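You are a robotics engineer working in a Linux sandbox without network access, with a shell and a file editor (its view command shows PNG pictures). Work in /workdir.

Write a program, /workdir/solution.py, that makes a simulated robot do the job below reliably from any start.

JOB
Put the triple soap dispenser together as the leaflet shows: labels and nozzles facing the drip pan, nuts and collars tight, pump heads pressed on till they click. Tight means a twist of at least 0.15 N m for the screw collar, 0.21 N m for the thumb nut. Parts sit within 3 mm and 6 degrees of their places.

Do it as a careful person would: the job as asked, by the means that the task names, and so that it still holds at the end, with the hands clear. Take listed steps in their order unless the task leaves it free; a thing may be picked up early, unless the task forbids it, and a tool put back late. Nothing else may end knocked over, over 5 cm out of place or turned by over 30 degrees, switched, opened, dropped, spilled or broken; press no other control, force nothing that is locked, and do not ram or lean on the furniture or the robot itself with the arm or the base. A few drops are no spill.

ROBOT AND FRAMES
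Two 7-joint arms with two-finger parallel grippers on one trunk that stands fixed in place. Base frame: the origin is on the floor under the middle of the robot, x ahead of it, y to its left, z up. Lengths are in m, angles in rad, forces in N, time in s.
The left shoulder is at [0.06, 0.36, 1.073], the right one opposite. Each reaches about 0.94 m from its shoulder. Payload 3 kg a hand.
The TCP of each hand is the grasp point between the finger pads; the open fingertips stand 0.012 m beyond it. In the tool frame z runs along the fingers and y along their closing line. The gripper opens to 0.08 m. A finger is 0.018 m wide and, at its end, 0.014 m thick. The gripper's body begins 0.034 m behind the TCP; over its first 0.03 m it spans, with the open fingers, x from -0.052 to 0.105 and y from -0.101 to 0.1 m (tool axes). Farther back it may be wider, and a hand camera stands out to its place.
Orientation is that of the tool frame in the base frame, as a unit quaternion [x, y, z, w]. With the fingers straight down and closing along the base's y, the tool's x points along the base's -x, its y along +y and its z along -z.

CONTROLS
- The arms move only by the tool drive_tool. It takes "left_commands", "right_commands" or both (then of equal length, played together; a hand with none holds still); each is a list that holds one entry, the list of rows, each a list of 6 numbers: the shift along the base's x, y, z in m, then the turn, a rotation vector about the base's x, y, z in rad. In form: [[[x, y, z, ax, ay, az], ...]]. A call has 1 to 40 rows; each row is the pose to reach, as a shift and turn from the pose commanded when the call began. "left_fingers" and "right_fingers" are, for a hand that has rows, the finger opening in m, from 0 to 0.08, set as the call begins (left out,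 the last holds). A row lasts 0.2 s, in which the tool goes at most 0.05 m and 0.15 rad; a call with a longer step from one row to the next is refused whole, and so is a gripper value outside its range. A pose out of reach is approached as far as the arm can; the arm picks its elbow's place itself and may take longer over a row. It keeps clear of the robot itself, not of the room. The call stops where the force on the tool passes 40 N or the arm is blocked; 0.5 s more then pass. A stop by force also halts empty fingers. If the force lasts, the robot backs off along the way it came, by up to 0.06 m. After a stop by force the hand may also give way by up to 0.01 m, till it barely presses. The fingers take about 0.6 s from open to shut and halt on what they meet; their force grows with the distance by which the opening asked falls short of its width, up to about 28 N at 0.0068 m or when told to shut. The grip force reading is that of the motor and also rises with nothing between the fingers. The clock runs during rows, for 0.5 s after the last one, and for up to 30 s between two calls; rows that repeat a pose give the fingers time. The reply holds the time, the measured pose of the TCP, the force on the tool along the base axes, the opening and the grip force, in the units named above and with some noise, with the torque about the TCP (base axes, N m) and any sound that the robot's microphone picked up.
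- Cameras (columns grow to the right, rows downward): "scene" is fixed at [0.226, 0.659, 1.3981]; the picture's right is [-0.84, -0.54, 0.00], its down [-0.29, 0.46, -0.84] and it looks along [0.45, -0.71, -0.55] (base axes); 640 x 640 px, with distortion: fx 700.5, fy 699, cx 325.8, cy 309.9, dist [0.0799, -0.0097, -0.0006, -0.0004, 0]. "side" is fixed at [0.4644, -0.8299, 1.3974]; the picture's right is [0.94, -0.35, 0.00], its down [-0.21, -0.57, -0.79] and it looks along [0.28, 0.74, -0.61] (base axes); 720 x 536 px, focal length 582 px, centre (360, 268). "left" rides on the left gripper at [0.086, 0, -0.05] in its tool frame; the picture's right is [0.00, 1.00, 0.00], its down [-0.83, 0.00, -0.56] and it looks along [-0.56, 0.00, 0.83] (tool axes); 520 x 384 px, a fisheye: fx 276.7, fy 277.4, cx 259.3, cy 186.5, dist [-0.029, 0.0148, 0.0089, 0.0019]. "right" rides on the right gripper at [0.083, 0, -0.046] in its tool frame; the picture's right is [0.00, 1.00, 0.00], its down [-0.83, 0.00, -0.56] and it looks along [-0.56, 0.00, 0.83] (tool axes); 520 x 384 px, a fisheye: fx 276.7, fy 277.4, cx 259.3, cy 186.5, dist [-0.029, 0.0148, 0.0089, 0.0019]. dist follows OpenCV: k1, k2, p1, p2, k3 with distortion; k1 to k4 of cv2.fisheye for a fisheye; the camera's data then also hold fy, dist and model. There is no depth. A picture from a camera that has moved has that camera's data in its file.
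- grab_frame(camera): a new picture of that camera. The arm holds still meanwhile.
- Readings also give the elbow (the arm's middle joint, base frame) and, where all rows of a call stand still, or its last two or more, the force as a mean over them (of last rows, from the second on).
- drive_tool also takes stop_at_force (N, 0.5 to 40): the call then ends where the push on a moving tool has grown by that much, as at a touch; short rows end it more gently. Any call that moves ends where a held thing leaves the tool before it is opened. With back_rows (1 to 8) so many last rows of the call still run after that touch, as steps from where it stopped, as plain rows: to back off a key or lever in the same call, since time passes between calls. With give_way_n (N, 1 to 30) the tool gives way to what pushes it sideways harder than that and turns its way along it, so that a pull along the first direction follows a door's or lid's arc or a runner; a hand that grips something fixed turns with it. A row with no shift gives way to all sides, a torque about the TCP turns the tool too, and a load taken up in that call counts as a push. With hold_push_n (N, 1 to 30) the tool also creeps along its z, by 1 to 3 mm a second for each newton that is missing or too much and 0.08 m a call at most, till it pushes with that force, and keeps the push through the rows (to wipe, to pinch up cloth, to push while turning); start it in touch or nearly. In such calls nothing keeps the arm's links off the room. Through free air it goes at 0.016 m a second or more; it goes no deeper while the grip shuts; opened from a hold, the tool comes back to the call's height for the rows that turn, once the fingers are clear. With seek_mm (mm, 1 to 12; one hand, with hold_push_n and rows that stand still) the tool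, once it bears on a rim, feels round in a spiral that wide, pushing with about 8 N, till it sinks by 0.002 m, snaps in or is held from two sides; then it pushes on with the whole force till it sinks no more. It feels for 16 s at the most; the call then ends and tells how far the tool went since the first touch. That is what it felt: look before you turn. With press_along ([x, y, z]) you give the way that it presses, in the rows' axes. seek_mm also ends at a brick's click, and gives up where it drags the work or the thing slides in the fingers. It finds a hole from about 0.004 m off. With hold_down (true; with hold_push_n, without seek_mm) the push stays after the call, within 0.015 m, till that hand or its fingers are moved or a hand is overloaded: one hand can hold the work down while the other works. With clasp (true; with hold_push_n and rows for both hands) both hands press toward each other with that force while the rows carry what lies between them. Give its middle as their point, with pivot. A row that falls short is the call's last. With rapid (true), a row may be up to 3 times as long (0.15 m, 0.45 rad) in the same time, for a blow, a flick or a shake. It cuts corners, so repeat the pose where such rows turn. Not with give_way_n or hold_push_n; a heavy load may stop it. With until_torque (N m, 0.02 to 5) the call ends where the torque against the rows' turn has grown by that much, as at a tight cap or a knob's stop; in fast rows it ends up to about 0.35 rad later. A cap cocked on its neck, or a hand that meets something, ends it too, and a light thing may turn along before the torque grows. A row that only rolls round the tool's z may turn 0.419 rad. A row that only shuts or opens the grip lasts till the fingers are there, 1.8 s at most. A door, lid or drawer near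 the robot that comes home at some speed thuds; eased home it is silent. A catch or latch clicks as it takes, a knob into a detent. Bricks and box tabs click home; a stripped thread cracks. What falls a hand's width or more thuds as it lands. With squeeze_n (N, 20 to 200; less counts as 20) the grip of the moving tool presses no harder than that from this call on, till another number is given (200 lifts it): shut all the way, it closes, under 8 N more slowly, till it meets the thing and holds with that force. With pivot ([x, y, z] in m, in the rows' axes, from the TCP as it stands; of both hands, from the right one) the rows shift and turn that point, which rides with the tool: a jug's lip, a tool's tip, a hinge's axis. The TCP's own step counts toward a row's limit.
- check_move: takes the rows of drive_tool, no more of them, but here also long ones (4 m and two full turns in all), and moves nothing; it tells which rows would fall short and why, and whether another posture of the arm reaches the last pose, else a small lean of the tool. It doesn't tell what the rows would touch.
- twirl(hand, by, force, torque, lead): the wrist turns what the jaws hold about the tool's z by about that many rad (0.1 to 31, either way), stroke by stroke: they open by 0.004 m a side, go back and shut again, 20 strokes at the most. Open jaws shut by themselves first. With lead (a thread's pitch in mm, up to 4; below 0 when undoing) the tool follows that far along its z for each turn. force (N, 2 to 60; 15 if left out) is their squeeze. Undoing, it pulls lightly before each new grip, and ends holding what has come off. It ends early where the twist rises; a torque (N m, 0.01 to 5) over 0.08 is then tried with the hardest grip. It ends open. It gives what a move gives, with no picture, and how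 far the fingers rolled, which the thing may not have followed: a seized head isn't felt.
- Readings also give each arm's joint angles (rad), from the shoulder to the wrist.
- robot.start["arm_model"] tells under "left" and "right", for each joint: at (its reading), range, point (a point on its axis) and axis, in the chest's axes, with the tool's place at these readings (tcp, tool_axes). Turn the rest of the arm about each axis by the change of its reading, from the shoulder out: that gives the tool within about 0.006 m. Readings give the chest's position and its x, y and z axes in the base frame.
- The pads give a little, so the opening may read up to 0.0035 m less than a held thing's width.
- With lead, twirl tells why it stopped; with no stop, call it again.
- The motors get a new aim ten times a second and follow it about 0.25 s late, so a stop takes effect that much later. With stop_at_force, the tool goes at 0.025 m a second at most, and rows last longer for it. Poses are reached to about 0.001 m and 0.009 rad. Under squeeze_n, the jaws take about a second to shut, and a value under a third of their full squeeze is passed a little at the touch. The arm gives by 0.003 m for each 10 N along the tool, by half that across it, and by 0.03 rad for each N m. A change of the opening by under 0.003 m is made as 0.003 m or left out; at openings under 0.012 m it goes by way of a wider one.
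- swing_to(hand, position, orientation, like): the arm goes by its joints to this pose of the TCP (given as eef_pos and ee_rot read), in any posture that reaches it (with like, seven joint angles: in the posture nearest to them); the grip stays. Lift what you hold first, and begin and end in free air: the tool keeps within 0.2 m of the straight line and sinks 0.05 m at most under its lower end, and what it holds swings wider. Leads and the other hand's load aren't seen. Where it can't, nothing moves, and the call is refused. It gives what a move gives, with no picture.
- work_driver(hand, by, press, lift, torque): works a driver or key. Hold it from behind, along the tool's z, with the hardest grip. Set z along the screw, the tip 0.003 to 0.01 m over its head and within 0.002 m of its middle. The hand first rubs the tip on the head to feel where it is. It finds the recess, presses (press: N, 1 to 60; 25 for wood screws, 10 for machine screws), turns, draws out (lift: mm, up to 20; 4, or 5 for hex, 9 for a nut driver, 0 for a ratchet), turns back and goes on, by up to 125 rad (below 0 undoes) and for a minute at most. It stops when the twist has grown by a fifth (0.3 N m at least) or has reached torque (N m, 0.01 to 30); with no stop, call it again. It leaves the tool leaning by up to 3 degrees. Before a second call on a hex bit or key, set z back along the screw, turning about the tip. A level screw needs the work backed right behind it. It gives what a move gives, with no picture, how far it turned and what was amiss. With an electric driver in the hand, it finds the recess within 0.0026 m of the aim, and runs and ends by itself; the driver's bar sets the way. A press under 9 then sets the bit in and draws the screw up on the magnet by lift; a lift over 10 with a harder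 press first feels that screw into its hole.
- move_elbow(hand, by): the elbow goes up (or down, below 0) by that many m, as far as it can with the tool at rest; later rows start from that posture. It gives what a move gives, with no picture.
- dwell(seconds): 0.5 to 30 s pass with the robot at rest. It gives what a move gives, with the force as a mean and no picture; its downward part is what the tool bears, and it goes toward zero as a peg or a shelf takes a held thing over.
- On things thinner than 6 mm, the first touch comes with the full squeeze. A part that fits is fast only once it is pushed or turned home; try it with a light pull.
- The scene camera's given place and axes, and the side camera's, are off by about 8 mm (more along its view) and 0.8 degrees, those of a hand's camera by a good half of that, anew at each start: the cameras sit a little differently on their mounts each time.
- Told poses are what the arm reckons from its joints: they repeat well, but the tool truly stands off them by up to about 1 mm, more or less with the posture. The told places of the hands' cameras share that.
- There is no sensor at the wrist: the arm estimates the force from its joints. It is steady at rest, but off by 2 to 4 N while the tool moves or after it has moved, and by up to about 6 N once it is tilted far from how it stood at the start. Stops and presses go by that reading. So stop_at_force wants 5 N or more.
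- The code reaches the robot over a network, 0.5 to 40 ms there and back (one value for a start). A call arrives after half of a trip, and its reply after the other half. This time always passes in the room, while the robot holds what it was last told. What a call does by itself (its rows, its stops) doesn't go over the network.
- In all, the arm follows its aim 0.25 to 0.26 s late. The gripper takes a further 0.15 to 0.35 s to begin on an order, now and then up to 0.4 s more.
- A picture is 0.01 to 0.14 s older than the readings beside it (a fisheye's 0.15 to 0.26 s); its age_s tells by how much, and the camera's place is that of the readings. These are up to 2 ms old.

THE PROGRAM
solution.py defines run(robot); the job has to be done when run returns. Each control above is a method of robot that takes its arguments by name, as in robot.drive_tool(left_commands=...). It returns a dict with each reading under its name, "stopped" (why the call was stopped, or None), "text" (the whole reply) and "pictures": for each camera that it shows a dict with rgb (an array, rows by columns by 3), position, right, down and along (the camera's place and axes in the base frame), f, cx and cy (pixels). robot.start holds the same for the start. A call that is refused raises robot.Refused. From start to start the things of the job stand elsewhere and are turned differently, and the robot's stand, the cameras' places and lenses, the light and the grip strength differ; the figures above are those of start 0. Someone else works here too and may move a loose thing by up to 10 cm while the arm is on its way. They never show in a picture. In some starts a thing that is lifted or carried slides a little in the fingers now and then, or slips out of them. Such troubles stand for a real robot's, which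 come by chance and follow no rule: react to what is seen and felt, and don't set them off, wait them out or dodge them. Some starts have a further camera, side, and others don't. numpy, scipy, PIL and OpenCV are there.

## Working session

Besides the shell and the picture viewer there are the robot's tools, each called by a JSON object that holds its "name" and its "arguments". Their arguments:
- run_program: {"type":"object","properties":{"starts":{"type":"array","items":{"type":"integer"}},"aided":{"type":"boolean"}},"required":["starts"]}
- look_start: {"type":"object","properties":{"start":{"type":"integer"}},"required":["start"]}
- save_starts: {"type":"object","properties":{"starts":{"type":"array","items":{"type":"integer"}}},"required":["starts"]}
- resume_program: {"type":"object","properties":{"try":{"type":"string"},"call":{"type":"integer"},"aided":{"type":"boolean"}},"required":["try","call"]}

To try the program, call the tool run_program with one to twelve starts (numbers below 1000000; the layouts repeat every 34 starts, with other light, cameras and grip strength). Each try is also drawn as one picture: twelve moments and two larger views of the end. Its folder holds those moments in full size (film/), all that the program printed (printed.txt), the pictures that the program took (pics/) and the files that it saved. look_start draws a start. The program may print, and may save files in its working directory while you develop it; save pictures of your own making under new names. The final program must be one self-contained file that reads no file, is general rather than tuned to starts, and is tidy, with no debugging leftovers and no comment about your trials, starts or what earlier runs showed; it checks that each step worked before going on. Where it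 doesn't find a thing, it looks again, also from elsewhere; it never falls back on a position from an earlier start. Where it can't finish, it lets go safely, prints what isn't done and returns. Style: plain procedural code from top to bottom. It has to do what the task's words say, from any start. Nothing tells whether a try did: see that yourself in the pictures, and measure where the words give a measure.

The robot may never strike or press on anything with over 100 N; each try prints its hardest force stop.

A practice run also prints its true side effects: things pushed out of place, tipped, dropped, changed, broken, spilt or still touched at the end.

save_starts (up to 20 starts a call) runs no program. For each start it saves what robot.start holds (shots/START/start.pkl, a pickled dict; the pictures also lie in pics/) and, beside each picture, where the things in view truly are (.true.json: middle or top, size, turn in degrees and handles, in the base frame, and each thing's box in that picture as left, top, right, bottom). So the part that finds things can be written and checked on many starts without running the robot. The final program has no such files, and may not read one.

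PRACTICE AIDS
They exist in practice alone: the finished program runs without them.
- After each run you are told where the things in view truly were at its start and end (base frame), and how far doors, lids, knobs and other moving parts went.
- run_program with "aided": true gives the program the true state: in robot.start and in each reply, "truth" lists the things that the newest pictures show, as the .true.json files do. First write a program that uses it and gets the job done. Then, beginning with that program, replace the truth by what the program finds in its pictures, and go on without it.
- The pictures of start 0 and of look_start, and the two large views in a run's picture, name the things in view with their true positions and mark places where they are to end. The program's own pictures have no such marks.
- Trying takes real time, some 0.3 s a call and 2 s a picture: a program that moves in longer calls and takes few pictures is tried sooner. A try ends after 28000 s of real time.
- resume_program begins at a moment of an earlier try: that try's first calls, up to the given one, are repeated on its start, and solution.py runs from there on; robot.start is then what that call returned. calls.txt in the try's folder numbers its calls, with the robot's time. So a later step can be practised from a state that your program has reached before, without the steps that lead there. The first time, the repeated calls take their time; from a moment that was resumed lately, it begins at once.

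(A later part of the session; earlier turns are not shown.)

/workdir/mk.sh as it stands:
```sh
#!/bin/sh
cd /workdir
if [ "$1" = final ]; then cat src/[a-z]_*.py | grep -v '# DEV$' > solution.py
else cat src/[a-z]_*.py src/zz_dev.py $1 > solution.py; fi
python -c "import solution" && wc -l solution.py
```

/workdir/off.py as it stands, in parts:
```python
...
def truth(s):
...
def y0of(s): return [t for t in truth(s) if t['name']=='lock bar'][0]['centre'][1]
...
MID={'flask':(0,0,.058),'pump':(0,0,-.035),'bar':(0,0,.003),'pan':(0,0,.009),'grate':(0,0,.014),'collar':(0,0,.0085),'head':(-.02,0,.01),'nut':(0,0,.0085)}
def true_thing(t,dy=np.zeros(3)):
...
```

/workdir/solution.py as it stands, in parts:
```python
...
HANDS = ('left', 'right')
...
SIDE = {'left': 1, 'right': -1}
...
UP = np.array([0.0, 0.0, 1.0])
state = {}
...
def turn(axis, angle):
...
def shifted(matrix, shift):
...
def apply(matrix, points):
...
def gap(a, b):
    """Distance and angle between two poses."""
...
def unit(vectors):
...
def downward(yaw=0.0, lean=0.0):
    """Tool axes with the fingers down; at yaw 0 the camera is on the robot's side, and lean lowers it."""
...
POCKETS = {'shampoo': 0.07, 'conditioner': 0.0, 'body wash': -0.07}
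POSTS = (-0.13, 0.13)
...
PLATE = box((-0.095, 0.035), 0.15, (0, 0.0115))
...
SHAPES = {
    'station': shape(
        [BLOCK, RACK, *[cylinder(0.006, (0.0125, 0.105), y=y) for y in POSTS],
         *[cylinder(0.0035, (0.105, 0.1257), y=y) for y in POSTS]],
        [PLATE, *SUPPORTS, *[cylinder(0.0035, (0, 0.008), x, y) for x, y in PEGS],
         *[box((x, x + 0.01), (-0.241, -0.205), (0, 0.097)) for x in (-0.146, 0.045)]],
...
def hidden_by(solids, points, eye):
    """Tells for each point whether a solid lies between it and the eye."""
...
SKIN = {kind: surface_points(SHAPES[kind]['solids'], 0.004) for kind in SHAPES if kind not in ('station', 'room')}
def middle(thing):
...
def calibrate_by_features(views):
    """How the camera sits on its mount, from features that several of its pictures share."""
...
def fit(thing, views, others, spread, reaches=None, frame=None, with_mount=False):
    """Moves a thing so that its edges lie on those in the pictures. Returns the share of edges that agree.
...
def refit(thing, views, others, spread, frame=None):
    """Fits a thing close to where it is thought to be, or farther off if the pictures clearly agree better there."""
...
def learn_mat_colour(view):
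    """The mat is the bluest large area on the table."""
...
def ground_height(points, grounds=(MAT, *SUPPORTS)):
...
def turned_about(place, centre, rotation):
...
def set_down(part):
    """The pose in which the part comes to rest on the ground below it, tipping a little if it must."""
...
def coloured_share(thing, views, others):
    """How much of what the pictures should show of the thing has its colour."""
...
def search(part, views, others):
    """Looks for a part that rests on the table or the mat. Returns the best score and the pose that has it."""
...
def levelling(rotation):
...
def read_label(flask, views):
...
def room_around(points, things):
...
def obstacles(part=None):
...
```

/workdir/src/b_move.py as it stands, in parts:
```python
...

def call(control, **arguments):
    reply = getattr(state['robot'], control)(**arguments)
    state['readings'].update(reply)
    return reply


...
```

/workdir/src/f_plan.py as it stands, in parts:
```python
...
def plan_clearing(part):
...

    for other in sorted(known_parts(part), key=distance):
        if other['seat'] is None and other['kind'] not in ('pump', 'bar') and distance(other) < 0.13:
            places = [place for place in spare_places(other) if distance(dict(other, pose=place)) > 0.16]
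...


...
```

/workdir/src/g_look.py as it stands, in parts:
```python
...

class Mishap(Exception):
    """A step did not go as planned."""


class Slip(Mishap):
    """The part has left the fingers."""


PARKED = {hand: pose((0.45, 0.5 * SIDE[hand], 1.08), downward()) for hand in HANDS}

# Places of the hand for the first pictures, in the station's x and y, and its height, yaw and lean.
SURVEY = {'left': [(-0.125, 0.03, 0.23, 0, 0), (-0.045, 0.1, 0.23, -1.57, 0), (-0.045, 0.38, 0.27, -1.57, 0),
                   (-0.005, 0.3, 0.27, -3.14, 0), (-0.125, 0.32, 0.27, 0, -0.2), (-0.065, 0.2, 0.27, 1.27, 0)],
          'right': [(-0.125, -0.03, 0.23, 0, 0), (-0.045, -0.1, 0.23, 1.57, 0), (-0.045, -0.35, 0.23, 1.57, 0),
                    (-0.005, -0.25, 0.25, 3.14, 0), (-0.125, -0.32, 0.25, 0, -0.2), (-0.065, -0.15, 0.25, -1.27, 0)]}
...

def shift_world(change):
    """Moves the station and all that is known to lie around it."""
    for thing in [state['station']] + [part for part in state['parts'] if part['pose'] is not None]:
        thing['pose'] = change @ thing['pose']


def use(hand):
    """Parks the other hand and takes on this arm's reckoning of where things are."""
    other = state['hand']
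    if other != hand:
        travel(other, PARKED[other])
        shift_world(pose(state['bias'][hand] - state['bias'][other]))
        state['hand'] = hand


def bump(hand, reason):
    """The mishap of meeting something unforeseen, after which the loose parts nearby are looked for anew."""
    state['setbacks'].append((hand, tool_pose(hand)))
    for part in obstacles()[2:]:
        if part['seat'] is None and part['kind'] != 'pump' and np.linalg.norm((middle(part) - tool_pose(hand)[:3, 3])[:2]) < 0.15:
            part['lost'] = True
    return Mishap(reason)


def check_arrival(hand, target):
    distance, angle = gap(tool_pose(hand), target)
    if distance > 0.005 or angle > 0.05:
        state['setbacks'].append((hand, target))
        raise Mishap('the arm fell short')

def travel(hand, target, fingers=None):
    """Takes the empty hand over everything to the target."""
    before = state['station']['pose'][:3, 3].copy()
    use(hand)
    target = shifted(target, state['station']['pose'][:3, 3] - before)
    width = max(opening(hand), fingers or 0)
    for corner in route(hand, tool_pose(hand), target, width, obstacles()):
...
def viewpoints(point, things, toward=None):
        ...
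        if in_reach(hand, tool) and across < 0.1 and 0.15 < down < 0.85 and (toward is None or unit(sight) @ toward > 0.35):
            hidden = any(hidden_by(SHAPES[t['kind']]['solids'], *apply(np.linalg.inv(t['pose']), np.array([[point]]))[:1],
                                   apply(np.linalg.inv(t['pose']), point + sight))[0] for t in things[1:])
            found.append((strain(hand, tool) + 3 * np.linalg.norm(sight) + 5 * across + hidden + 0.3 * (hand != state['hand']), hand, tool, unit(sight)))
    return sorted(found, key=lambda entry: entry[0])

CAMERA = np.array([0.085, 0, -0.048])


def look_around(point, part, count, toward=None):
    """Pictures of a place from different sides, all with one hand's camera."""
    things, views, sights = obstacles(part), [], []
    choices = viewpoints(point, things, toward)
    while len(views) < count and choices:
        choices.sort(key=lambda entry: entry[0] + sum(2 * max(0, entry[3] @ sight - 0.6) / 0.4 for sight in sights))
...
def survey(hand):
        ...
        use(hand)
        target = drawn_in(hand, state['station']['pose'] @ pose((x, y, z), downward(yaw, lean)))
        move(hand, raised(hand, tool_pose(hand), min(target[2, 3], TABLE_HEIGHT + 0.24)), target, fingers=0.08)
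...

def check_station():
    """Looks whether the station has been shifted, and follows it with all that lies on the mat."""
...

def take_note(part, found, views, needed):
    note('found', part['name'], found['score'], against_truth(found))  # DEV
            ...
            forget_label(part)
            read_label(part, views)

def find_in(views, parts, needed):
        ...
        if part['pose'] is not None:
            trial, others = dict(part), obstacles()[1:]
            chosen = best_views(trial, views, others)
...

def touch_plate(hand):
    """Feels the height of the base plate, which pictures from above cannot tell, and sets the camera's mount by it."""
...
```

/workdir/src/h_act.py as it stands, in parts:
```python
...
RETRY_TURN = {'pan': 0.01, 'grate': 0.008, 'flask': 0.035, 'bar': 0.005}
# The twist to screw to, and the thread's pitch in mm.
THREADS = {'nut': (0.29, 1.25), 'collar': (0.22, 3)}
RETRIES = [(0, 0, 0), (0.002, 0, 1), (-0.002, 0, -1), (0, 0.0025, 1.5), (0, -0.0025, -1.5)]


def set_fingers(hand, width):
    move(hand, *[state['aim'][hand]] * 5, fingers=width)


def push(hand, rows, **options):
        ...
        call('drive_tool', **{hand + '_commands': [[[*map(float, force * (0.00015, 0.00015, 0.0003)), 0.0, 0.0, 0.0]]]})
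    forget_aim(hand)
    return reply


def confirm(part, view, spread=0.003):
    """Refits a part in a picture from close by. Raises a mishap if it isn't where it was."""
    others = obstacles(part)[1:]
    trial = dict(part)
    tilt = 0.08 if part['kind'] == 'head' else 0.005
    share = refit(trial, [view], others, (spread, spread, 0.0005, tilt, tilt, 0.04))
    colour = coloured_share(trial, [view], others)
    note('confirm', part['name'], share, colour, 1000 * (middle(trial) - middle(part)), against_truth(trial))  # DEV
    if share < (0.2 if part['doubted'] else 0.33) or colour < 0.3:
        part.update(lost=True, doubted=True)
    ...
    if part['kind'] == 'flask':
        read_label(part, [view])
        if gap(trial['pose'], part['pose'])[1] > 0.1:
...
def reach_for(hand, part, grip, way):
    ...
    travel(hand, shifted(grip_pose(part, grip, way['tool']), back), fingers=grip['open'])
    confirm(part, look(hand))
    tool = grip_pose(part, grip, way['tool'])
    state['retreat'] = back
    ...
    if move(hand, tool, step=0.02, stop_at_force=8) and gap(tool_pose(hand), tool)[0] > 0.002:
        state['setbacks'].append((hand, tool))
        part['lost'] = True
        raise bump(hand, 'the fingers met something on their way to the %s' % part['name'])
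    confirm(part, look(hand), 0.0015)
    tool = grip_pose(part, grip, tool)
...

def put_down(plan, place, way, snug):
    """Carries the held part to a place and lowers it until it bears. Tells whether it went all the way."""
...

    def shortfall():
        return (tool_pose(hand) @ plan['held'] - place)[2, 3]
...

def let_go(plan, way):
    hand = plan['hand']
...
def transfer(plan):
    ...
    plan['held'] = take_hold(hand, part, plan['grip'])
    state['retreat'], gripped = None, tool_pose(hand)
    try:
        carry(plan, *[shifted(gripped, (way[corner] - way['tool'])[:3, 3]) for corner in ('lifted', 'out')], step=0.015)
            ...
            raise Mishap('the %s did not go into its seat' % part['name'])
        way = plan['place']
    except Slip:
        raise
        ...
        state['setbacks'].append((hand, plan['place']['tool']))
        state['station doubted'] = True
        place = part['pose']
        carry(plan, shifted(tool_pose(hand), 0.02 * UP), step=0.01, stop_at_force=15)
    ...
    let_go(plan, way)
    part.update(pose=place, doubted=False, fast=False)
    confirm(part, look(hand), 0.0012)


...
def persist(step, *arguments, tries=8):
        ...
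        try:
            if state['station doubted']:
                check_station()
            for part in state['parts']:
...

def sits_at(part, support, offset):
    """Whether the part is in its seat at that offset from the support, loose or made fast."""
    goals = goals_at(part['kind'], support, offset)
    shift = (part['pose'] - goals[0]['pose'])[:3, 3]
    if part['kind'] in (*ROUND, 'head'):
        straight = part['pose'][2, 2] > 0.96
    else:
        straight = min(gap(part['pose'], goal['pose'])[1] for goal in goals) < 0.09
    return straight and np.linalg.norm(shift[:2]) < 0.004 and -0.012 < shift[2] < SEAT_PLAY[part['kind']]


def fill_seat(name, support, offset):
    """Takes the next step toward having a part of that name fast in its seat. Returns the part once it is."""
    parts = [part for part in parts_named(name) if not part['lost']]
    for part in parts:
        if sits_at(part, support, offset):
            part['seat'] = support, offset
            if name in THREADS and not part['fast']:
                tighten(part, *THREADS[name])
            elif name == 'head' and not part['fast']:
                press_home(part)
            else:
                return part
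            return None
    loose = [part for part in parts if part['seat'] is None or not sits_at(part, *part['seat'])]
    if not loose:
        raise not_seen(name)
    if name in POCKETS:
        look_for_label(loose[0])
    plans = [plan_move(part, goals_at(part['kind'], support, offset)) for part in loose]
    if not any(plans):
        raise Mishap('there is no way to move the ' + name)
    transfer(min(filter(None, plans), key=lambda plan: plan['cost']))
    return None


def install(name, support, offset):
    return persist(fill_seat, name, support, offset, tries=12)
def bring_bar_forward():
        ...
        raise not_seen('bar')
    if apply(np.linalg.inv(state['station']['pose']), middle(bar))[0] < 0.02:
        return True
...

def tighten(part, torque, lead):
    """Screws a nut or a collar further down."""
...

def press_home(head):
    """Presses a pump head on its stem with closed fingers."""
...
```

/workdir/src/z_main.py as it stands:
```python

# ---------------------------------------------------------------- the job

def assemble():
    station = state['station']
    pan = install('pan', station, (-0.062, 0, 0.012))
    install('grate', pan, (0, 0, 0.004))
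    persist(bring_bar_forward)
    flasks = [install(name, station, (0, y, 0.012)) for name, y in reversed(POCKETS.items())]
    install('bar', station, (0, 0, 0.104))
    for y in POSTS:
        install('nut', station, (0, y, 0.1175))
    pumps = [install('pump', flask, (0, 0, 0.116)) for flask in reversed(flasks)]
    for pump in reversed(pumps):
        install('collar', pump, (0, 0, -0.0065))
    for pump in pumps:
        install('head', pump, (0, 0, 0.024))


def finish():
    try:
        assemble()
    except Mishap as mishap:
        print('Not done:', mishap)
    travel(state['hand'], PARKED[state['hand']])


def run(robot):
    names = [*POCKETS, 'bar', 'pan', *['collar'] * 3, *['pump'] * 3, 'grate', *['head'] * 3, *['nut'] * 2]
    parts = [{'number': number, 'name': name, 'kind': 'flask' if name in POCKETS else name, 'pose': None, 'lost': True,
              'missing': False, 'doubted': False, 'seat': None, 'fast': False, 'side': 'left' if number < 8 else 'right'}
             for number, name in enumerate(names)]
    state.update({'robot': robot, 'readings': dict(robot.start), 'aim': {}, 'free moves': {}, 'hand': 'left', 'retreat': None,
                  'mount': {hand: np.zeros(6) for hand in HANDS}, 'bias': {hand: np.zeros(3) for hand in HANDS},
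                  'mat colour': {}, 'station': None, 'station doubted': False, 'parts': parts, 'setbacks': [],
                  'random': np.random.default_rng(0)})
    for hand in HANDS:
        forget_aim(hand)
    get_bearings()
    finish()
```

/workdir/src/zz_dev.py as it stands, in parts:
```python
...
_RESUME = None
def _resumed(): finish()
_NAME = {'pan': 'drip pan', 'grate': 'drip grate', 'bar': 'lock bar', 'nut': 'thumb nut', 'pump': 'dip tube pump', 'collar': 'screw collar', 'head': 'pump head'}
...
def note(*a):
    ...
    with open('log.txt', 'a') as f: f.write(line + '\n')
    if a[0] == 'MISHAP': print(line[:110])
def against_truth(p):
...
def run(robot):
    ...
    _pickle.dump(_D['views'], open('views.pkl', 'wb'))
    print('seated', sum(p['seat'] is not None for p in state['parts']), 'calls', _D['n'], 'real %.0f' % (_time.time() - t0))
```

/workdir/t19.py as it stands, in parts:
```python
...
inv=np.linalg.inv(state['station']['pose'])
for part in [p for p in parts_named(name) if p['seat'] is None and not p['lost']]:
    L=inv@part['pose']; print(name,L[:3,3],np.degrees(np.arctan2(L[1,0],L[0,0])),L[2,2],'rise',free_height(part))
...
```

```bash
cd /workdir && python - <<'E'
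def rep(s,a,b):
    assert s.count(a)==1,(a,s.count(a)); return s.replace(a,b)
def cut(s,a,b,new):
    i=s.index(a); j=s.index(b,i) if b else len(s); return s[:i]+new+s[j:]
f='src/f_plan.py'; s=open(f).read()
s=rep(s,"if other['seat'] is None and","if not other['mounted'] and")
open(f,'w').write(s)

f='src/b_move.py'; s=open(f).read()
s=rep(s,'''def call(control, **arguments):
    reply = getattr(state['robot'], control)(**arguments)
''','''class Mishap(Exception):
    """A step did not go as planned."""


class Slip(Mishap):
    """The part has left the fingers."""


def call(control, **arguments):
    try:
        reply = getattr(state['robot'], control)(**arguments)
    except state['robot'].Refused as refusal:
        raise Mishap(str(refusal)) from refusal
''')
open(f,'w').write(s)

f='src/g_look.py'; s=open(f).read()
s=cut(s,"class Mishap(Exception)","PARKED =","")
s=rep(s,"in the station's x and y","in the mat's x and y")
s=cut(s,"def shift_world(change)","def check_arrival",'''def shift_world(change):
    for thing in (state['mat'], state['base'], *state['parts']):
        if thing['pose'] is not None:
            thing['pose'] = change @ thing['pose']


def use(hand):
    """Parks the other hand and takes on this arm's reckoning of where things are. Returns how that shifts them."""
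    other = state['hand']
    shift = state['bias'][hand] - state['bias'][other]
    if other != hand:
        travel(other, PARKED[other])
        shift_world(pose(shift))
        state['hand'] = hand
    return shift


def bump(hand, reason):
    """The mishap of meeting something unforeseen, after which the base and the parts nearby are looked for anew."""
    state['setbacks'].append((hand, tool_pose(hand)))
    state['base doubted'] = True
    for part in known_parts():
        if not part['mounted'] and part['kind'] != 'pump' and np.linalg.norm((middle(part) - tool_pose(hand)[:3, 3])[:2]) < 0.15:
            part['lost'] = True
    return Mishap(reason)


''')
s=rep(s,'''    before = state['station']['pose'][:3, 3].copy()
    use(hand)
    target = shifted(target, state['station']['pose'][:3, 3] - before)
''','''    target = shifted(target, use(hand))
''')
s=rep(s,'''            hidden = any(hidden_by(SHAPES[t['kind']]['solids'], *apply(np.linalg.inv(t['pose']), np.array([[point]]))[:1],
                                   apply(np.linalg.inv(t['pose']), point + sight))[0] for t in things[1:])
''','''            hidden = any(hidden_by(SHAPES[thing['kind']]['solids'], apply(np.linalg.inv(thing['pose']), point[None]),
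                                   apply(np.linalg.inv(thing['pose']), point + sight))[0] for thing in things)
''')
s=rep(s,"CAMERA = np.array([0.085, 0, -0.048])\n\n\n","")
s=rep(s,'''    things, views, sights = obstacles(part), [], []
    choices = viewpoints(point, things, toward)
''','''    choices, views, sights = viewpoints(point, scenery(part), toward), [], []
''')
s=rep(s,"state['station']['pose'] @ pose((x, y, z), downward(yaw, lean))","state['mat']['pose'] @ pose((x, y, z), downward(yaw, lean))")
s=cut(s,"def check_station()","def take_note",'''def check_base(part=None):
    """Looks whether the base has slid and follows it with the parts on it. Returns pictures that show the part too."""
    point = apply(state['base']['pose'], np.array([-0.03, 0, 0.06]))
    views = look_around(point if part is None else 0.4 * point + 0.6 * middle(part), part, 3)
    base, others = dict(state['base']), [state['mat'], *known_parts()]
    share = refit(base, views, others, (0.004, 0.004, 0.0003, 0.0001, 0.0001, 0.02))
    if share < 0.4:
        share, base = max((share, base), find_base(views, 'base'), key=lambda entry: entry[0])
    change = base['pose'] @ np.linalg.inv(state['base']['pose'])
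    note('base', share, 1000 * (base['pose'] - state['base']['pose'])[:3, 3], np.degrees(change[1, 0]), base['pose'][:3, 3])  # DEV
    if share > 0.3:
        for thing in (state['base'], *[other for other in state['parts'] if other['mounted']]):
            thing['pose'] = change @ thing['pose']
    state['base doubted'] = False
    return views


''')
s=s.replace("obstacles()[1:]","scenery()")
s=cut(s,"def touch_plate(hand)",None,'''def touch_down(hand):
    """Feels the height of the base or the mat, which pictures from above cannot tell, and sets the camera's mount by it."""
    use(hand)
    base, things = state['base']['pose'], obstacles()
    spots = ([base @ pose((-0.062, y, 2 * PLATE[5])) for y in np.arange(-0.12, 0.13, 0.02)]
             + [state['mat']['pose'] @ pose((x, y, 0)) for x in (-0.16, -0.06, 0.03) for y in np.arange(-0.35, 0.36, 0.025)])
    tools = [spot @ pose(FINGERTIP * UP, downward(yaw)) for spot in spots for yaw in np.radians(range(0, 360, 90))]
    tools.sort(key=lambda tool: strain(hand, tool) + 3 * gap(tool, base)[0])
    tool = next((tool for tool in tools if is_clear(hand, along_line(shifted(tool, 0.055 * UP), -0.048 * UP), 0, things, limit=0.2)), None)
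    if tool is None:
        raise Mishap('there is no free spot to touch')
    travel(hand, shifted(tool, 0.06 * UP), fingers=0)
    move(hand, shifted(tool, 0.014 * UP), step=0.02, stop_at_force=8)
    for _ in range(3):
        stopped = move(hand, shifted(tool, -0.012 * UP), step=0.002, stop_at_force=6)
        error = (tool_pose(hand) - tool)[2, 3]
        note('touch', hand, error, tool[:3, 3], state['readings'][hand + '_ft_force'])  # DEV
        if stopped and abs(error) < 0.01:
            state['mount'][hand][:3] -= error * np.array([0, -0.559, 0.829])
            state['bias'][hand] += error * UP
            shift_world(pose(error * UP))
            move(hand, shifted(tool, 0.06 * UP), step=0.02)
            return True
    raise bump(hand, 'the fingers did not touch down where they should')


def first_sight(hand):
    """A picture that shows the base, and the base as it is found there."""
    for y in (0.1, -0.1, 0.25):
        move(hand, pose((0.55, y * SIDE[hand], 1.08), downward()), fingers=0.08)
        view = look(hand)
        learn_mat_colour(view)
        share, base = find_base([view], 'base on mat')
        note('first', share, base['pose'][:3, 3])  # DEV
        if share > 0.3:
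            return view, base
    raise Mishap('the base is nowhere to be seen')


def get_bearings(hand):
    """Finds the base, calibrates this hand's camera and finds the parts on its side."""
    use(hand)
    view, base = first_sight(hand)
    if hand == HANDS[0]:
        state['mat']['pose'] = state['base']['pose'] = base['pose']
    views = [view] + survey(hand)
    state['mount'][hand] = calibrate_by_features(views)
    _, base = find_base(views[:3], 'base on mat')
    fit(base, views, [], (0.003, 0.003, 0.003, 0.001, 0.001, 0.01), (3, 2, 1.5), with_mount=True)
    place = pose(base['pose'][:3, 3], levelling(base['pose'][:3, :3])[0] @ base['pose'][:3, :3])
    note('calibrated', place[:3, 3], state['mount'][hand])  # DEV
    if hand != HANDS[0]:
        state['bias'][hand] = (place - state['mat']['pose'])[:3, 3]
    shift_world(place @ np.linalg.inv(state['mat']['pose']))
    if hand == HANDS[0]:
        for name, holders in HOLDERS.items():
            for part, holder in zip(parts_named(name), holders):
                part.update(pose=place @ pose(holder), lost=name != 'pump')
    find_in(views, [part for part in state['parts'] if part['lost'] and part['side'] == hand], 0.42)
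''')
open(f,'w').write(s)

f='src/h_act.py'; s=open(f).read()
s=rep(s,'''# The twist to screw to, and the thread's pitch in mm.
THREADS = {'nut': (0.29, 1.25), 'collar': (0.22, 3)}
RETRIES = [(0, 0, 0), (0.002, 0, 1), (-0.002, 0, -1), (0, 0.0025, 1.5), (0, -0.0025, -1.5)]
''','''RETRIES = [(0, 0, 0), (0.002, 0, 1), (-0.002, 0, -1), (0, 0.0025, 1.5), (0, -0.0025, -1.5)]
# The twist to screw to, and the thread's pitch in mm.
THREADS = {'nut': (0.29, 1.25), 'collar': (0.22, 3)}
# How far a part goes down from its seat when it is made fast.
TRAVEL = {'nut': 0.007, 'collar': 0.006, 'head': 0.006}
''')
s=rep(s,'''    forget_aim(hand)
    return reply


def confirm(part, view, spread=0.003):
    """Refits a part in a picture from close by. Raises a mishap if it isn't where it was."""
    others = obstacles(part)[1:]
    trial = dict(part)
    tilt = 0.08 if part['kind'] == 'head' else 0.005
    share = refit(trial, [view], others, (spread, spread, 0.0005, tilt, tilt, 0.04))
    colour = coloured_share(trial, [view], others)
''','''    forget_aim(hand)
    return reply


def confirm(part, views, spread=0.003):
    """Refits a part in pictures from close by. Raises a mishap if it isn't where it was."""
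    trial, others = dict(part), scenery(part)
    tilt = 0.08 if part['kind'] == 'head' else 0.005
    share = refit(trial, views, others, (spread, spread, 0.0005 if len(views) == 1 else spread, tilt, tilt, 0.04))
    colour = coloured_share(trial, views, others)
''')
s=rep(s,"(0.2 if part['doubted'] else 0.33)","(0.2 if part['doubted'] else 0.3)")
s=rep(s,"read_label(part, [view])","read_label(part, views)")
s=rep(s,"    confirm(part, look(hand))\n","    confirm(part, [look(hand)])\n")
s=rep(s,"confirm(part, look(hand), 0.0015)","confirm(part, [look(hand)], 0.0015)")
s=rep(s,'''        state['setbacks'].append((hand, tool))
        part['lost'] = True
        raise bump(''','''        part['lost'] = True
        raise bump(''')
s=cut(s,"    def shortfall():","def let_go",'''    def miss():
        return (tool_pose(hand) @ plan['held'] - place)[:3, 3]

    above = shifted(tool_at(0), (way['out'] - way['tool'])[:3, 3])
    for corner in route(hand, tool_pose(hand), above, opening(hand), obstacles(part), apply(plan['held'], SKIN[kind])):
        carry(plan, corner, step=0.03)
    check_arrival(hand, above)
    found = None
    for *aside, turns in RETRIES if snug else RETRIES[:1]:
        refit_held(plan)
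        aside, yaw = aside if found is None else found, turns * RETRY_TURN.get(kind, 0) * (found is None)
        carry(plan, tool_at(rise, aside, yaw), step=0.015, stop_at_force=8)
        carry(plan, tool_at(-0.005, aside, yaw), step=0.004, stop_at_force=6)
        note('lowered', part['name'], 1000 * miss()[2], bool(state['readings']['stopped']), 1000 * np.array(aside))  # DEV
        if not snug:
            return miss()[2] < 0.012
        first = miss()[2]
        if first > SEAT_PLAY[kind]:
            feel_into_seat(plan, place)
        astray = np.linalg.norm(miss()[:2]) > 0.008
        if abs(miss()[2]) < SEAT_PLAY[kind] and not astray:
            if kind in ('pan', 'grate') and np.linalg.norm(miss()[:2]) > 0.0015:
                carry(plan, tool_at(miss()[2] + 0.0005), step=0.002, stop_at_force=6)
            return True
        tipped = tool_pose(hand)[:3, :3] @ tool_at(0)[:3, :3].T
        found = miss()[:2] - 0.0012 * unit(tipped[2, :2]) if first - miss()[2] > 0.002 and found is None else None
        carry(plan, shifted(tool_pose(hand), (rise - miss()[2]) * UP), step=0.01)
        if astray:
            break
        carry(plan, tool_at(rise + 0.004), step=0.01)
    return False


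''')
s=rep(s,'''def put_down(plan''','''def feel_into_seat(plan, place):
    """Feels around with the held part while it keeps sinking toward its seat; this may drag the base."""
    hand, kind = plan['hand'], plan['part']['kind']
    state['base doubted'] = True
    height = (tool_pose(hand) @ plan['held'] - place)[2, 3]
    for _ in range(4):
        check_hold(plan, push(hand, 3, hold_push_n=8, seek_mm=3 if kind == 'pan' else 4)['stopped'])
        miss = (tool_pose(hand) @ plan['held'] - place)[:3, 3]
        note('sought', kind, 1000 * miss)  # DEV
        if miss[2] < SEAT_PLAY[kind] or miss[2] > height - 0.0015 or np.linalg.norm(miss[:2]) > 0.005:
            break
        height = miss[2]


def put_down(plan''')
s=rep(s,'''    before = state['station']['pose'][:3, 3].copy()
    reach_for(hand, part, plan['grip'], way)
    place = shifted(goal['pose'], state['station']['pose'][:3, 3] - before)
''','''    place = shifted(goal['pose'], use(hand))
    reach_for(hand, part, plan['grip'], way)
''')
s=rep(s,"state['retreat'], gripped = None, tool_pose(hand)\n","state['retreat'], gripped, mounted = None, tool_pose(hand), part['mounted']\n    part['mounted'] = False\n")
s=rep(s,"        way = plan['place']\n","        way, mounted = plan['place'], not goal['spare']\n")
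s=rep(s,"        state['station doubted'] = True\n        place =","        state['base doubted'] = True\n        place =")
s=rep(s,'''    part.update(pose=place, doubted=False, fast=False)
    confirm(part, look(hand), 0.0012)
''','''    part.update(pose=place, doubted=False, mounted=mounted)
    confirm(part, check_base(part) if mounted and state['base doubted'] else [look(hand)], 0.0015)
''')
s=rep(s,'''            if state['station doubted']:
                check_station()''','''            if state['base doubted']:
                check_base()''')
s=cut(s,"def sits_at(","def install(",'''def sits_at(part, support, offset):
    """Whether the part is in its seat at that offset from the support, loose or made fast."""
    kind = part['kind']
    goal = min(goals_at(kind, support, offset), key=lambda goal: gap(part['pose'], goal['pose'])[1])
    error = np.linalg.inv(goal['pose']) @ part['pose']
    upright = error[2, 2] > (0.96 if kind in (*ROUND, 'head') else 0.996)
    facing = kind in ROUND or abs(np.arctan2(error[1, 0], error[0, 0])) < 0.075
    centred = np.linalg.norm(error[:2, 3]) < (0.0025 if kind == 'grate' else 0.004)
    return upright and facing and centred and -0.012 < error[2, 3] < SEAT_PLAY[kind]


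def fill_seat(name, support, offset):
    """Takes the next step toward having a part of that name fast in its seat. Returns the part once it is."""
    parts = [part for part in parts_named(name) if not part['lost'] and not part['done']]
    for part in parts:
        if part['fast'] or sits_at(part, support, offset):
            part['mounted'] = True
            if name in TRAVEL:
                make_fast(part, support, offset)
            part['done'] = True
            return part
    if not parts:
        raise not_seen(name)
    if name in POCKETS:
        look_for_label(parts[0])
    plans = [plan_move(part, goals_at(part['kind'], support, offset)) for part in parts if part['mounted'] or not any(p['mounted'] for p in parts)]
    plan = min(filter(None, plans), key=lambda plan: plan['cost'], default=None) or next(filter(None, map(plan_clearing, parts)), None)
    if plan is None:
        for part in parts:
            part['lost'] = True
        raise Mishap('there is no way to move the ' + name)
    transfer(plan)
    return None


''')
s=rep(s,"np.linalg.inv(state['station']['pose']), middle(bar)","np.linalg.inv(state['base']['pose']), middle(bar)")
s=cut(s,"def tighten(",None,'''def tighten(part):
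    """Screws a nut or a collar down. Tells whether it has become tight."""
    kind = part['kind']
    torque, lead = THREADS[kind]
    grip = dict(GRIPS[kind][0], tool=shifted(GRIPS[kind][0]['tool'], 0.0015 * UP))
    hand, way = from_above(part, grip)
    reach_for(hand, part, grip, way)
    start, sunk = state['aim'][hand], 0.0
    part['fast'] = state['base doubted'] = True
    for _ in range(6):
        reply = call('twirl', hand=hand, by=10, torque=torque, lead=lead)
        forget_aim(hand)
        sunk = min(TRAVEL[kind], sunk + reply['fingers rolled'] * lead / (2000 * np.pi))
        note('twirl', kind, (reply['stopped'] or '')[-16:], reply['fingers rolled'], 1000 * (tool_pose(hand) - start)[:3, 3])  # DEV
        if reply['stopped']:
            break
        move(hand, shifted(start, -sunk * UP), angle_step=0.4)
    move(hand, shifted(tool_pose(hand), 0.06 * UP), step=0.02)
    state['retreat'] = None
    return 'torque asked for' in (reply['stopped'] or '')


def press_home(head):
    """Presses a pump head on its stem with closed fingers, harder if need be. Tells whether it has snapped on."""
    hand, way = from_above(head, dict(tool=pose((0, 0, 0.02 + FINGERTIP)), open=0))
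    tool = shifted(way['tool'], use(hand))
    travel(hand, shifted(tool, 0.03 * UP), fingers=0)
    move(hand, shifted(tool, -0.01 * UP), step=0.004, stop_at_force=6)
    snapped = any('heard' in push(hand, 12, hold_push_n=force)['text'] for force in (24, 30))
    if not snapped:
        snapped = 'heard' in push(hand, 0)['text']
    note('press', snapped, 1000 * (tool_pose(hand) - tool)[2, 3])  # DEV
    move(hand, shifted(tool_pose(hand), 0.07 * UP), step=0.02)
    head['fast'] |= snapped
    return head['fast']


def make_fast(part, support, offset):
    """Screws or presses a seated part home, and looks whether it has gone all the way down."""
    kind = part['kind']
    home = press_home(part) if kind == 'head' else tighten(part)
    part['pose'] = shifted(part['pose'], (support['pose'][2, 3] + offset[2] - TRAVEL[kind] * part['fast'] - part['pose'][2, 3]) * UP)
    confirm(part, check_base(part), 0.002)
    height = part['pose'][2, 3] - support['pose'][2, 3] - offset[2] + TRAVEL[kind]
    note('home', kind, home, 1000 * height)  # DEV
    if not home or height > 0.0035:
        raise Mishap('the %s has not gone home' % kind)
''')
s=rep(s,'''    snapped = any('heard' in push(hand, 12, hold_push_n=force)['text'] for force in (24, 30))
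    if not snapped:
        snapped = 'heard' in push(hand, 0)['text']
''','''    snapped = any(heard_snap(push(hand, 12, hold_push_n=force)) for force in (24, 30))
    if not snapped:
        move(hand, shifted(tool, -0.022 * UP), step=0.002)
        snapped = heard_snap(state['readings'])
''')
s=rep(s,"def press_home(head):",'''def heard_snap(reply):
    return 'snap' in reply['text'] or 'click' in reply['text']


def press_home(head):''')
open(f,'w').write(s)

open('src/z_main.py','w').write('''

# ---------------------------------------------------------------- the job

def get_ready():
    move('right', PARKED['right'], fingers=0.08)
    for hand in HANDS:
        get_bearings(hand)
    for hand in HANDS[::-1]:
        persist(touch_down, hand)
    state['base doubted'] = True


def assemble():
    base = state['base']
    pan = install('pan', base, (-0.062, 0, 0.012))
    install('grate', pan, (0, 0, 0.004))
    persist(bring_bar_forward)
    flasks = [install(name, base, (0, y, 0.012)) for name, y in reversed(POCKETS.items())]
    install('bar', base, (0, 0, 0.104))
    for y in POSTS:
        install('nut', base, (0, y, 0.1175))
    pumps = [install('pump', flask, (0, 0, 0.116)) for flask in reversed(flasks)]
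    for pump in reversed(pumps):
        install('collar', pump, (0, 0, -0.0065))
    for pump in pumps:
        install('head', pump, (0, 0, 0.024))


def stand_back():
    """Opens the working hand and takes it away from the table."""
    hand = state['hand']
    set_fingers(hand, min(0.08, opening(hand) + 0.01))
    move(hand, raised(hand, tool_pose(hand), PARKED[hand][2, 3]), PARKED[hand])


def run(robot):
    names = [*POCKETS, 'bar', 'pan', *['collar'] * 3, *['pump'] * 3, 'grate', *['head'] * 3, *['nut'] * 2]
    parts = [dict(number=number, name=name, kind='flask' if name in POCKETS else name, side='left' if number < 8 else 'right',
                  pose=None, lost=True, missing=False, doubted=False, mounted=False, fast=False, done=False)
             for number, name in enumerate(names)]
    state.update({'robot': robot, 'readings': dict(robot.start), 'aim': {}, 'free moves': {}, 'hand': 'left', 'retreat': None,
                  'mount': {hand: np.zeros(6) for hand in HANDS}, 'bias': {hand: np.zeros(3) for hand in HANDS},
                  'mat colour': {}, 'mat': dict(kind='mat', pose=None), 'base': dict(kind='base', pose=None),
                  'base doubted': False, 'parts': parts, 'setbacks': [], 'random': np.random.default_rng(0)})
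    for hand in HANDS:
        forget_aim(hand)
    try:
        get_ready()
        assemble()
    except Mishap as mishap:
        print('Stopped because %s. Not in place: %s.' % (mishap, ', '.join(part['name'] for part in parts if not part['done'])))
    stand_back()
''')
f='src/zz_dev.py'; s=open(f).read()
s=rep(s,"def _resumed(): finish()","def _resumed(): assemble(); stand_back()")
s=rep(s,"sum(p['seat'] is not None for p in state['parts'])","sum(p['done'] for p in state['parts'])")
s=rep(s,"if a[0] == 'MISHAP': print(line[:110])","if a[0] == 'MISHAP' and a[1] != _D.get('last'): print(line[:80]); _D['last'] = a[1]")
open(f,'w').write(s)
E
grep -n "station\|'seat'" src/*.py; ./mk.sh; python -m pyflakes solution.py 2>/dev/null | head
```

```text
src/h_act.py:178:    note('PLAN', part['name'], hand, plan['cost'], 'spare' if goal['spare'] else 'seat', way['tool'][:3, 2:].T, plan['place']['tool'][:3, 2:].T, plan['grip']['width'])  # DEV
1743 solution.py
```

```bash
cd /workdir && cat > ed.py <<'E'
class F:
    def __init__(s,name):
        import glob; s.f=glob.glob('/workdir/src/%s_*.py'%name)[0]; s.s=open(s.f).read()
    def rep(s,a,b):
        assert s.s.count(a)==1,(a,s.s.count(a)); s.s=s.s.replace(a,b); return s
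    def cut(s,a,b,new):
        assert s.s.count(a)==1,(a,s.s.count(a)); i=s.s.index(a); j=s.s.index(b,i) if b else len(s.s); s.s=s.s[:i]+new+s.s[j:]; return s
    def __enter__(s): return s
    def __exit__(s,t,*a):
        if t is None: open(s.f,'w').write(s.s)
E
python - <<'E'
from ed import F
with F('e') as f:
    f.rep("def find_base(views, kind, others=()):","def find_base(views, kind):").rep("share = fit(trial, views, others, (0.01","share = fit(trial, views, [], (0.01")
with F('h') as f:
    f.rep("if part['fast'] or sits_at(part, support, offset):","if sits_at(part, support, offset):")
    f.rep("    upright = error[2, 2]","    if part['fast']:\n        return np.linalg.norm(error[:3, 3]) < 0.02\n    upright = error[2, 2]")
    f.rep("""    state['retreat'], gripped, mounted = None, tool_pose(hand), part['mounted']
    part['mounted'] = False
""","""    gripped, mounted = tool_pose(hand), part['mounted']
    part.update(mounted=False, fast=False)
    state.update(retreat=None, carrying=plan)
""")
    f.rep("""    set_fingers(hand, plan['grip']['release'])
""","""    set_fingers(hand, plan['grip']['release'])
    state['carrying'] = None
""")
    f.rep("""lost=True)
        raise Slip(""","""lost=True)
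        state['carrying'] = None
        raise Slip(""")
    f.rep("""    hand = state['hand']
    if state['retreat'] is not None:""","""    hand, plan = state['hand'], state['carrying']
    if plan:
        move(hand, shifted(tool_pose(hand), (TABLE_HEIGHT - tool_pose(hand)[2, 3]) * UP), step=0.01, stop_at_force=7)
        plan['part'].update(pose=tool_pose(hand) @ plan['held'], lost=True)
        let_go(plan, dict(tool=np.eye(4), hover=pose(0.06 * UP)))
    elif state['retreat'] is not None:""")
    f.rep('"""Gets the hand empty and clear after a mishap."""','"""Gets the hand empty and clear after a mishap; what it still holds is lowered until it bears."""')
    f.rep("""    note('press', snapped, 1000 * (tool_pose(hand) - tool)[2, 3])  # DEV
""","""    sunk = (tool - tool_pose(hand))[2, 3]
    note('press', snapped, 1000 * sunk)  # DEV
""")
    f.rep("head['fast'] |= snapped\n","head['fast'] |= snapped or 0.005 < sunk < 0.009\n")
    f.rep("""        snapped = heard_snap(state['readings'])
""","""        snapped = heard_snap(state['readings'])
        push(hand, 3, hold_push_n=5)
""")
with F('z') as f:
    f.rep("'retreat': None,\n","'retreat': None, 'carrying': None,\n")
    f.cut('def stand_back','def run','''def stand_back():
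    hand = state['hand']
    move(hand, raised(hand, tool_pose(hand), PARKED[hand][2, 3]), PARKED[hand])


''')
E
cat >> off.py <<'E'
_at=at
def at(run,n):
    r=_at(run,n)
    if 'station' in state:
        st=state.pop('station'); state['mat']=dict(kind='mat',pose=st['pose']); state['base']=dict(kind='base',pose=st['pose'].copy())
        for p in state['parts']: p['mounted']=p['done']=p['seat'] is not None
    return r
E
sed -i "s/state\['station'\]/state['mat']/; s/p\['seat'\] is None/not p['done']/" t19.py; ./mk.sh; python t19.py 022_start4 head | head -3; cat t10.py pall.sh
```

```text
1752 solution.py
head [-0.0754 -0.2751  0.0003] 171.86429721443932 0.9999999999973955 rise 0.008
   0.569 right 0.063 0.077 0.419 [ 0.06  0.4  -0.91] [-0.13 -0.9  -0.41] False
   0.946 right 0.063 0.077 0.863 [ 0.1   0.7  -0.71] [0.1  0.7  0.71] False
from off import *
state['setbacks']=[]
def world_from_truth(s,rng):
    y0=y0of(s); S=dict(kind='station',name='base',pose=pose((.765,y0,.749))); state['station']=S; P=[]
    for t in truth(s):
        k=t['name'].split()[-1]; th=true_thing(t); 
        if k=='pump': continue
        if k=='flask' and t['tilt']>45:
            R=turn(UP,np.radians(t['yaw']+rng.choice([0,180])))@turn((0,1,0),np.pi/2)@turn(UP,rng.integers(4)*np.pi/2); th['pose']=pose(np.array(t['centre'])-R@MID[k],R)
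        if t['tilt'] and k!='head': th['pose']=set_down(th)
        P.append(th)
    for p in RACK_HOLES: P.append(dict(kind='pump',name='pump',pose=S['pose']@pose(p)))
    state['parts']=P
    for i,p in enumerate(P): p['number']=i
    while sum(p['kind']=='nut' for p in P)<2:
        n=dict(kind='nut',name='nut',number=len(P),pose=S['pose']@pose((rng.uniform(-.14,.07),rng.uniform(-.365,-.27),0)))
        if room_around(apply(n['pose'],SKIN['nut']),obstacles()[1:]).min()>.008: P.append(n)
def desc(p):
    l=lambda T: int(round(np.degrees(np.arccos(min(1,-T[2,2])))))
    return f"{p['hand'][0]}{l(p['pick']['tool'])}>{l(p['place']['tool'])}{'s' if p['goal']['spare'] else ''}:{p['cost']:.1f}"
def do(name,support,offset):
    o=[]; t0=time.time()
    for k in range(4):
        C=[p for p in state['parts'] if p['name']==name and not p.get('seated')]
        plans=[]
        for c in C:
            p=plan_move(c,goals_at(c['kind'],support,np.array(offset)))
            if p: plans.append(p)
            if p and p['cost']<.6: break
        if not plans: print(name[:4],*o,'FAIL!!!',end=' | '); C[0]['seated']=True; C[0]['pose']=goals_at(C[0]['kind'],support,np.array(offset))[0]['pose']; return C[0]
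        p=min(plans,key=lambda p:p['cost']); o.append(desc(p)); p['part']['pose']=p['goal']['pose']
        if not p['goal']['spare']: break
    p['part']['seated']=True; print(name[:4],*o,f'({time.time()-t0:.0f}s)' if time.time()-t0>3 else '',end='| '); return p['part']
if __name__=='__main__':
  for s in map(int,sys.argv[1:]):
    world_from_truth(s,np.random.default_rng(s)); S=state['station']; print('\n==',s,y0of(s))
    pan=do('pan',S,(-.062,0,.012)); do('grate',pan,(0,0,.004))
    bar=[p for p in state['parts'] if p['kind']=='bar'][0]
    p=plan_transfer(bar,[dict(pose=q,spare=True,cost=0) for q in spare_places(bar)],{}); print('park',desc(p) if p else 'FAIL!!!',end=' | '); bar['pose']=spare_places(bar)[0]
    F=[do(n,S,(0,y,.012)) for n,y in list(POCKETS.items())[::-1]]
    do('bar',S,(0,0,.104))
    for y in POSTS: do('nut',S,(0,y,.1135))
    P=[do('pump',f,(0,0,.116)) for f in F[::-1]]
    for f in F: do('collar',f,(0,0,.1095))
    for p in P: do('head',p,(0,0,.024))
(python t10.py $(seq 0 16) > v/p1.txt &  python t10.py $(seq 17 33) > v/p2.txt; wait); cat v/p1.txt v/p2.txt | python -c "
import sys,re
for l in sys.stdin:
    if l.startswith('=='): print(l.strip(),end=': ')
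    elif l.strip(): print(' | '.join(p.strip() for p in l.split('|') if 'FAIL' in p or re.search(r'(3\d|4\d|5\d)>|>(3\d|4\d|5\d)|\(\d\d',p)))
"
```

```bash
cd /workdir && cat >> t19.py <<'E'
    if os.environ.get('W'):
      for g in GRIPS[part['kind']]:
        hand='right'; a=part['pose']@g['tool']
        if np.isfinite(strain(hand,a)) and tightness(hand,a,g['open'],things)<1:
            print('lift',[round(tightness(hand,q,g['width'],things),2) for q in [a]+along_line(a,.008*UP)])
            for nm,b,w in (('hover',a,g['open']),('out',shifted(a,.008*UP),g['width'])):
                P=along_line(b,-.09*b[:3,2]); print(nm,np.round([tightness(hand,q,w,things) for q in P+along_line(P[-1],.07*UP)],2))
E
W=1 python t19.py 022_start4 head | tail -6
```

```text
lift [np.float64(1.16), np.float64(0.44)]
hover [0.41 0.   0.   0.   0.   0.   0.   0.   0.   0.   0.   0.   0.   0.  ]
out [0 0 0 0 0 0 0 0 0 0 0 0 0 0]
lift [np.float64(1.39), np.float64(0.52)]
hover [0.24 0.14 0.   0.   0.   0.   0.   0.   0.   0.   0.   0.   0.   0.  ]
out [0.46 0.13 0.   0.   0.   0.   0.   0.   0.   0.   0.   0.   0.   0.  ]
```

```bash
cd /workdir && python - <<'E'
from ed import F
with F('f') as f:
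    f.rep("""        + grips_at((-0.02, 0, 0.015), 0.0628, (90, 270), both + steep, 0.1, (0, 0.003))
""","""        + [grip for y in (0, 0.004, -0.004)
           for grip in grips_at((-0.02, y, 0.015), 0.0628, (90, 270), both + steep + (18, -18, 30, -30), 0.1 + 100 * abs(y), (0, 0.003, 0.006))]
""")
E
cat > t10.py <<'E'
from off import *
state['setbacks']=[]
def world_from_truth(s,rng,jog):
    y0=y0of(s); S=pose((.765,y0,.749)); state['mat']=dict(kind='mat',pose=S); state['base']=dict(kind='base',pose=S); P=[]
    for t in truth(s):
        k=t['name'].split()[-1]; th=true_thing(t); 
        if k=='pump': continue
        if k=='flask' and t['tilt']>45:
            R=turn(UP,np.radians(t['yaw']+rng.choice([0,180])))@turn((0,1,0),np.pi/2)@turn(UP,rng.integers(4)*np.pi/2); th['pose']=pose(np.array(t['centre'])-R@MID[k],R)
        if t['tilt'] and k!='head': th['pose']=set_down(th)
        P.append(th)
    for p in HOLDERS['pump']: P.append(dict(kind='pump',name='pump',pose=S@pose(p)))
    state['parts']=P
    for i,p in enumerate(P): p.update(number=i,lost=False,mounted=False,done=False)
    while sum(p['kind']=='nut' for p in P)<2:
        n=dict(kind='nut',name='nut',number=len(P),lost=False,mounted=False,done=False,pose=S@pose((rng.uniform(-.14,.07),rng.uniform(-.365,-.27),0)))
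        if room_around(apply(n['pose'],SKIN['nut']),scenery()).min()>.008: P.append(n)
    for p in P:
        if p['kind'] in ('head','nut','collar','flask') and rng.random()<jog:
            for _ in range(50):
                a=rng.uniform(0,7); q=dict(p,pose=shifted(turned_about(p['pose'],middle(p),turn(UP,rng.normal()*.3)),rng.uniform(.03,.1)*np.array([np.cos(a),np.sin(a),0])))
                sk=apply(q['pose'],SKIN[q['kind']]); L=apply(np.linalg.inv(S),middle(q))
                if np.ptp(ground_height(sk))==0 and room_around(sk,scenery(p)).min()>.012 and -.19<L[0]<.1 and not -.265<L[1]<-.18: p['pose']=set_down(q); break
def desc(p):
    l=lambda T: int(round(np.degrees(np.arccos(min(1,-T[2,2])))))
    return f"{p['hand'][0]}{l(p['pick']['tool'])}>{l(p['place']['tool'])}{'s' if p['goal']['spare'] else ''}:{p['cost']:.1f}"
def do(name,support,offset):
    o=[]; t0=time.time()
    for k in range(7):
        C=[p for p in state['parts'] if p['name']==name and not p['done']]
        plans=[]
        for c in C:
            p=plan_move(c,goals_at(c['kind'],support,np.array(offset)))
            if p: plans.append(p)
            if p and p['cost']<.6: break
        if not plans:
            plans=[p for p in map(plan_clearing,C) if p][:1]; o.append('CLEAR')
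        if not plans or k==6:
            L=np.linalg.inv(state['mat']['pose'])@C[0]['pose']
            print(name[:4],*o,'FAIL!!!',L[:2,3].round(3),int(np.degrees(np.arctan2(L[1,0],L[0,0]))),end=' | '); C[0].update(done=True,mounted=True,pose=goals_at(C[0]['kind'],support,np.array(offset))[0]['pose']); return C[0]
        p=min(plans,key=lambda p:p['cost']); o.append(desc(p)); p['part']['pose']=p['goal']['pose']
        if not p['goal']['spare']: break
    p['part'].update(done=True,mounted=True); print(name[:4],*o,f'({time.time()-t0:.0f}s)' if time.time()-t0>3 else '',end='| '); return p['part']
if __name__=='__main__':
  for s in map(int,sys.argv[1:]):
    world_from_truth(s,np.random.default_rng(s),.4*(s>33)); S=state['base']; print('\n==',s,y0of(s))
    pan=do('pan',S,(-.062,0,.012)); do('grate',pan,(0,0,.004))
    bar=[p for p in state['parts'] if p['kind']=='bar'][0]
    p=plan_transfer(bar,[dict(pose=q,spare=True,cost=0) for q in spare_places(bar)],{},5); print('park',desc(p) if p else 'FAIL!!!',end=' | '); bar['pose']=spare_places(bar)[0]
    F=[do(n,S,(0,y,.012)) for n,y in list(POCKETS.items())[::-1]]
    do('bar',S,(0,0,.104))
    for y in POSTS: do('nut',S,(0,y,.1135))
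    P=[do('pump',f,(0,0,.116)) for f in F[::-1]]
    for f in F: do('collar',f,(0,0,.1095))
    for p in P: do('head',p,(0,0,.024))
E
cat > pall.sh <<'E'
a=${1:-0}; export OMP_NUM_THREADS=1 OPENBLAS_NUM_THREADS=1
(python t10.py $(seq $a $((a+16))) > v/p1.txt &  python t10.py $(seq $((a+17)) $((a+33))) > v/p2.txt; wait); cat v/p1.txt v/p2.txt | python -c "
import sys,re
for l in sys.stdin:
    if l.startswith('=='): h=l.strip()
    elif l.strip():
        x=' | '.join(p.strip() for p in l.split('|') if 'FAIL' in p or 'CLEAR' in p or re.search(r'(4\d|5\d)>|>(4\d|5\d)|\(\d\d\d',p))
        if x: print(h,x)
"
E
./mk.sh; cp solution.py v/sol023.py; (bash pall.sh 0 > v/pall0.txt 2>&1; bash pall.sh 34 > v/pall34.txt 2>&1) > /dev/null 2>&1 &
```

```text
1753 solution.py
```

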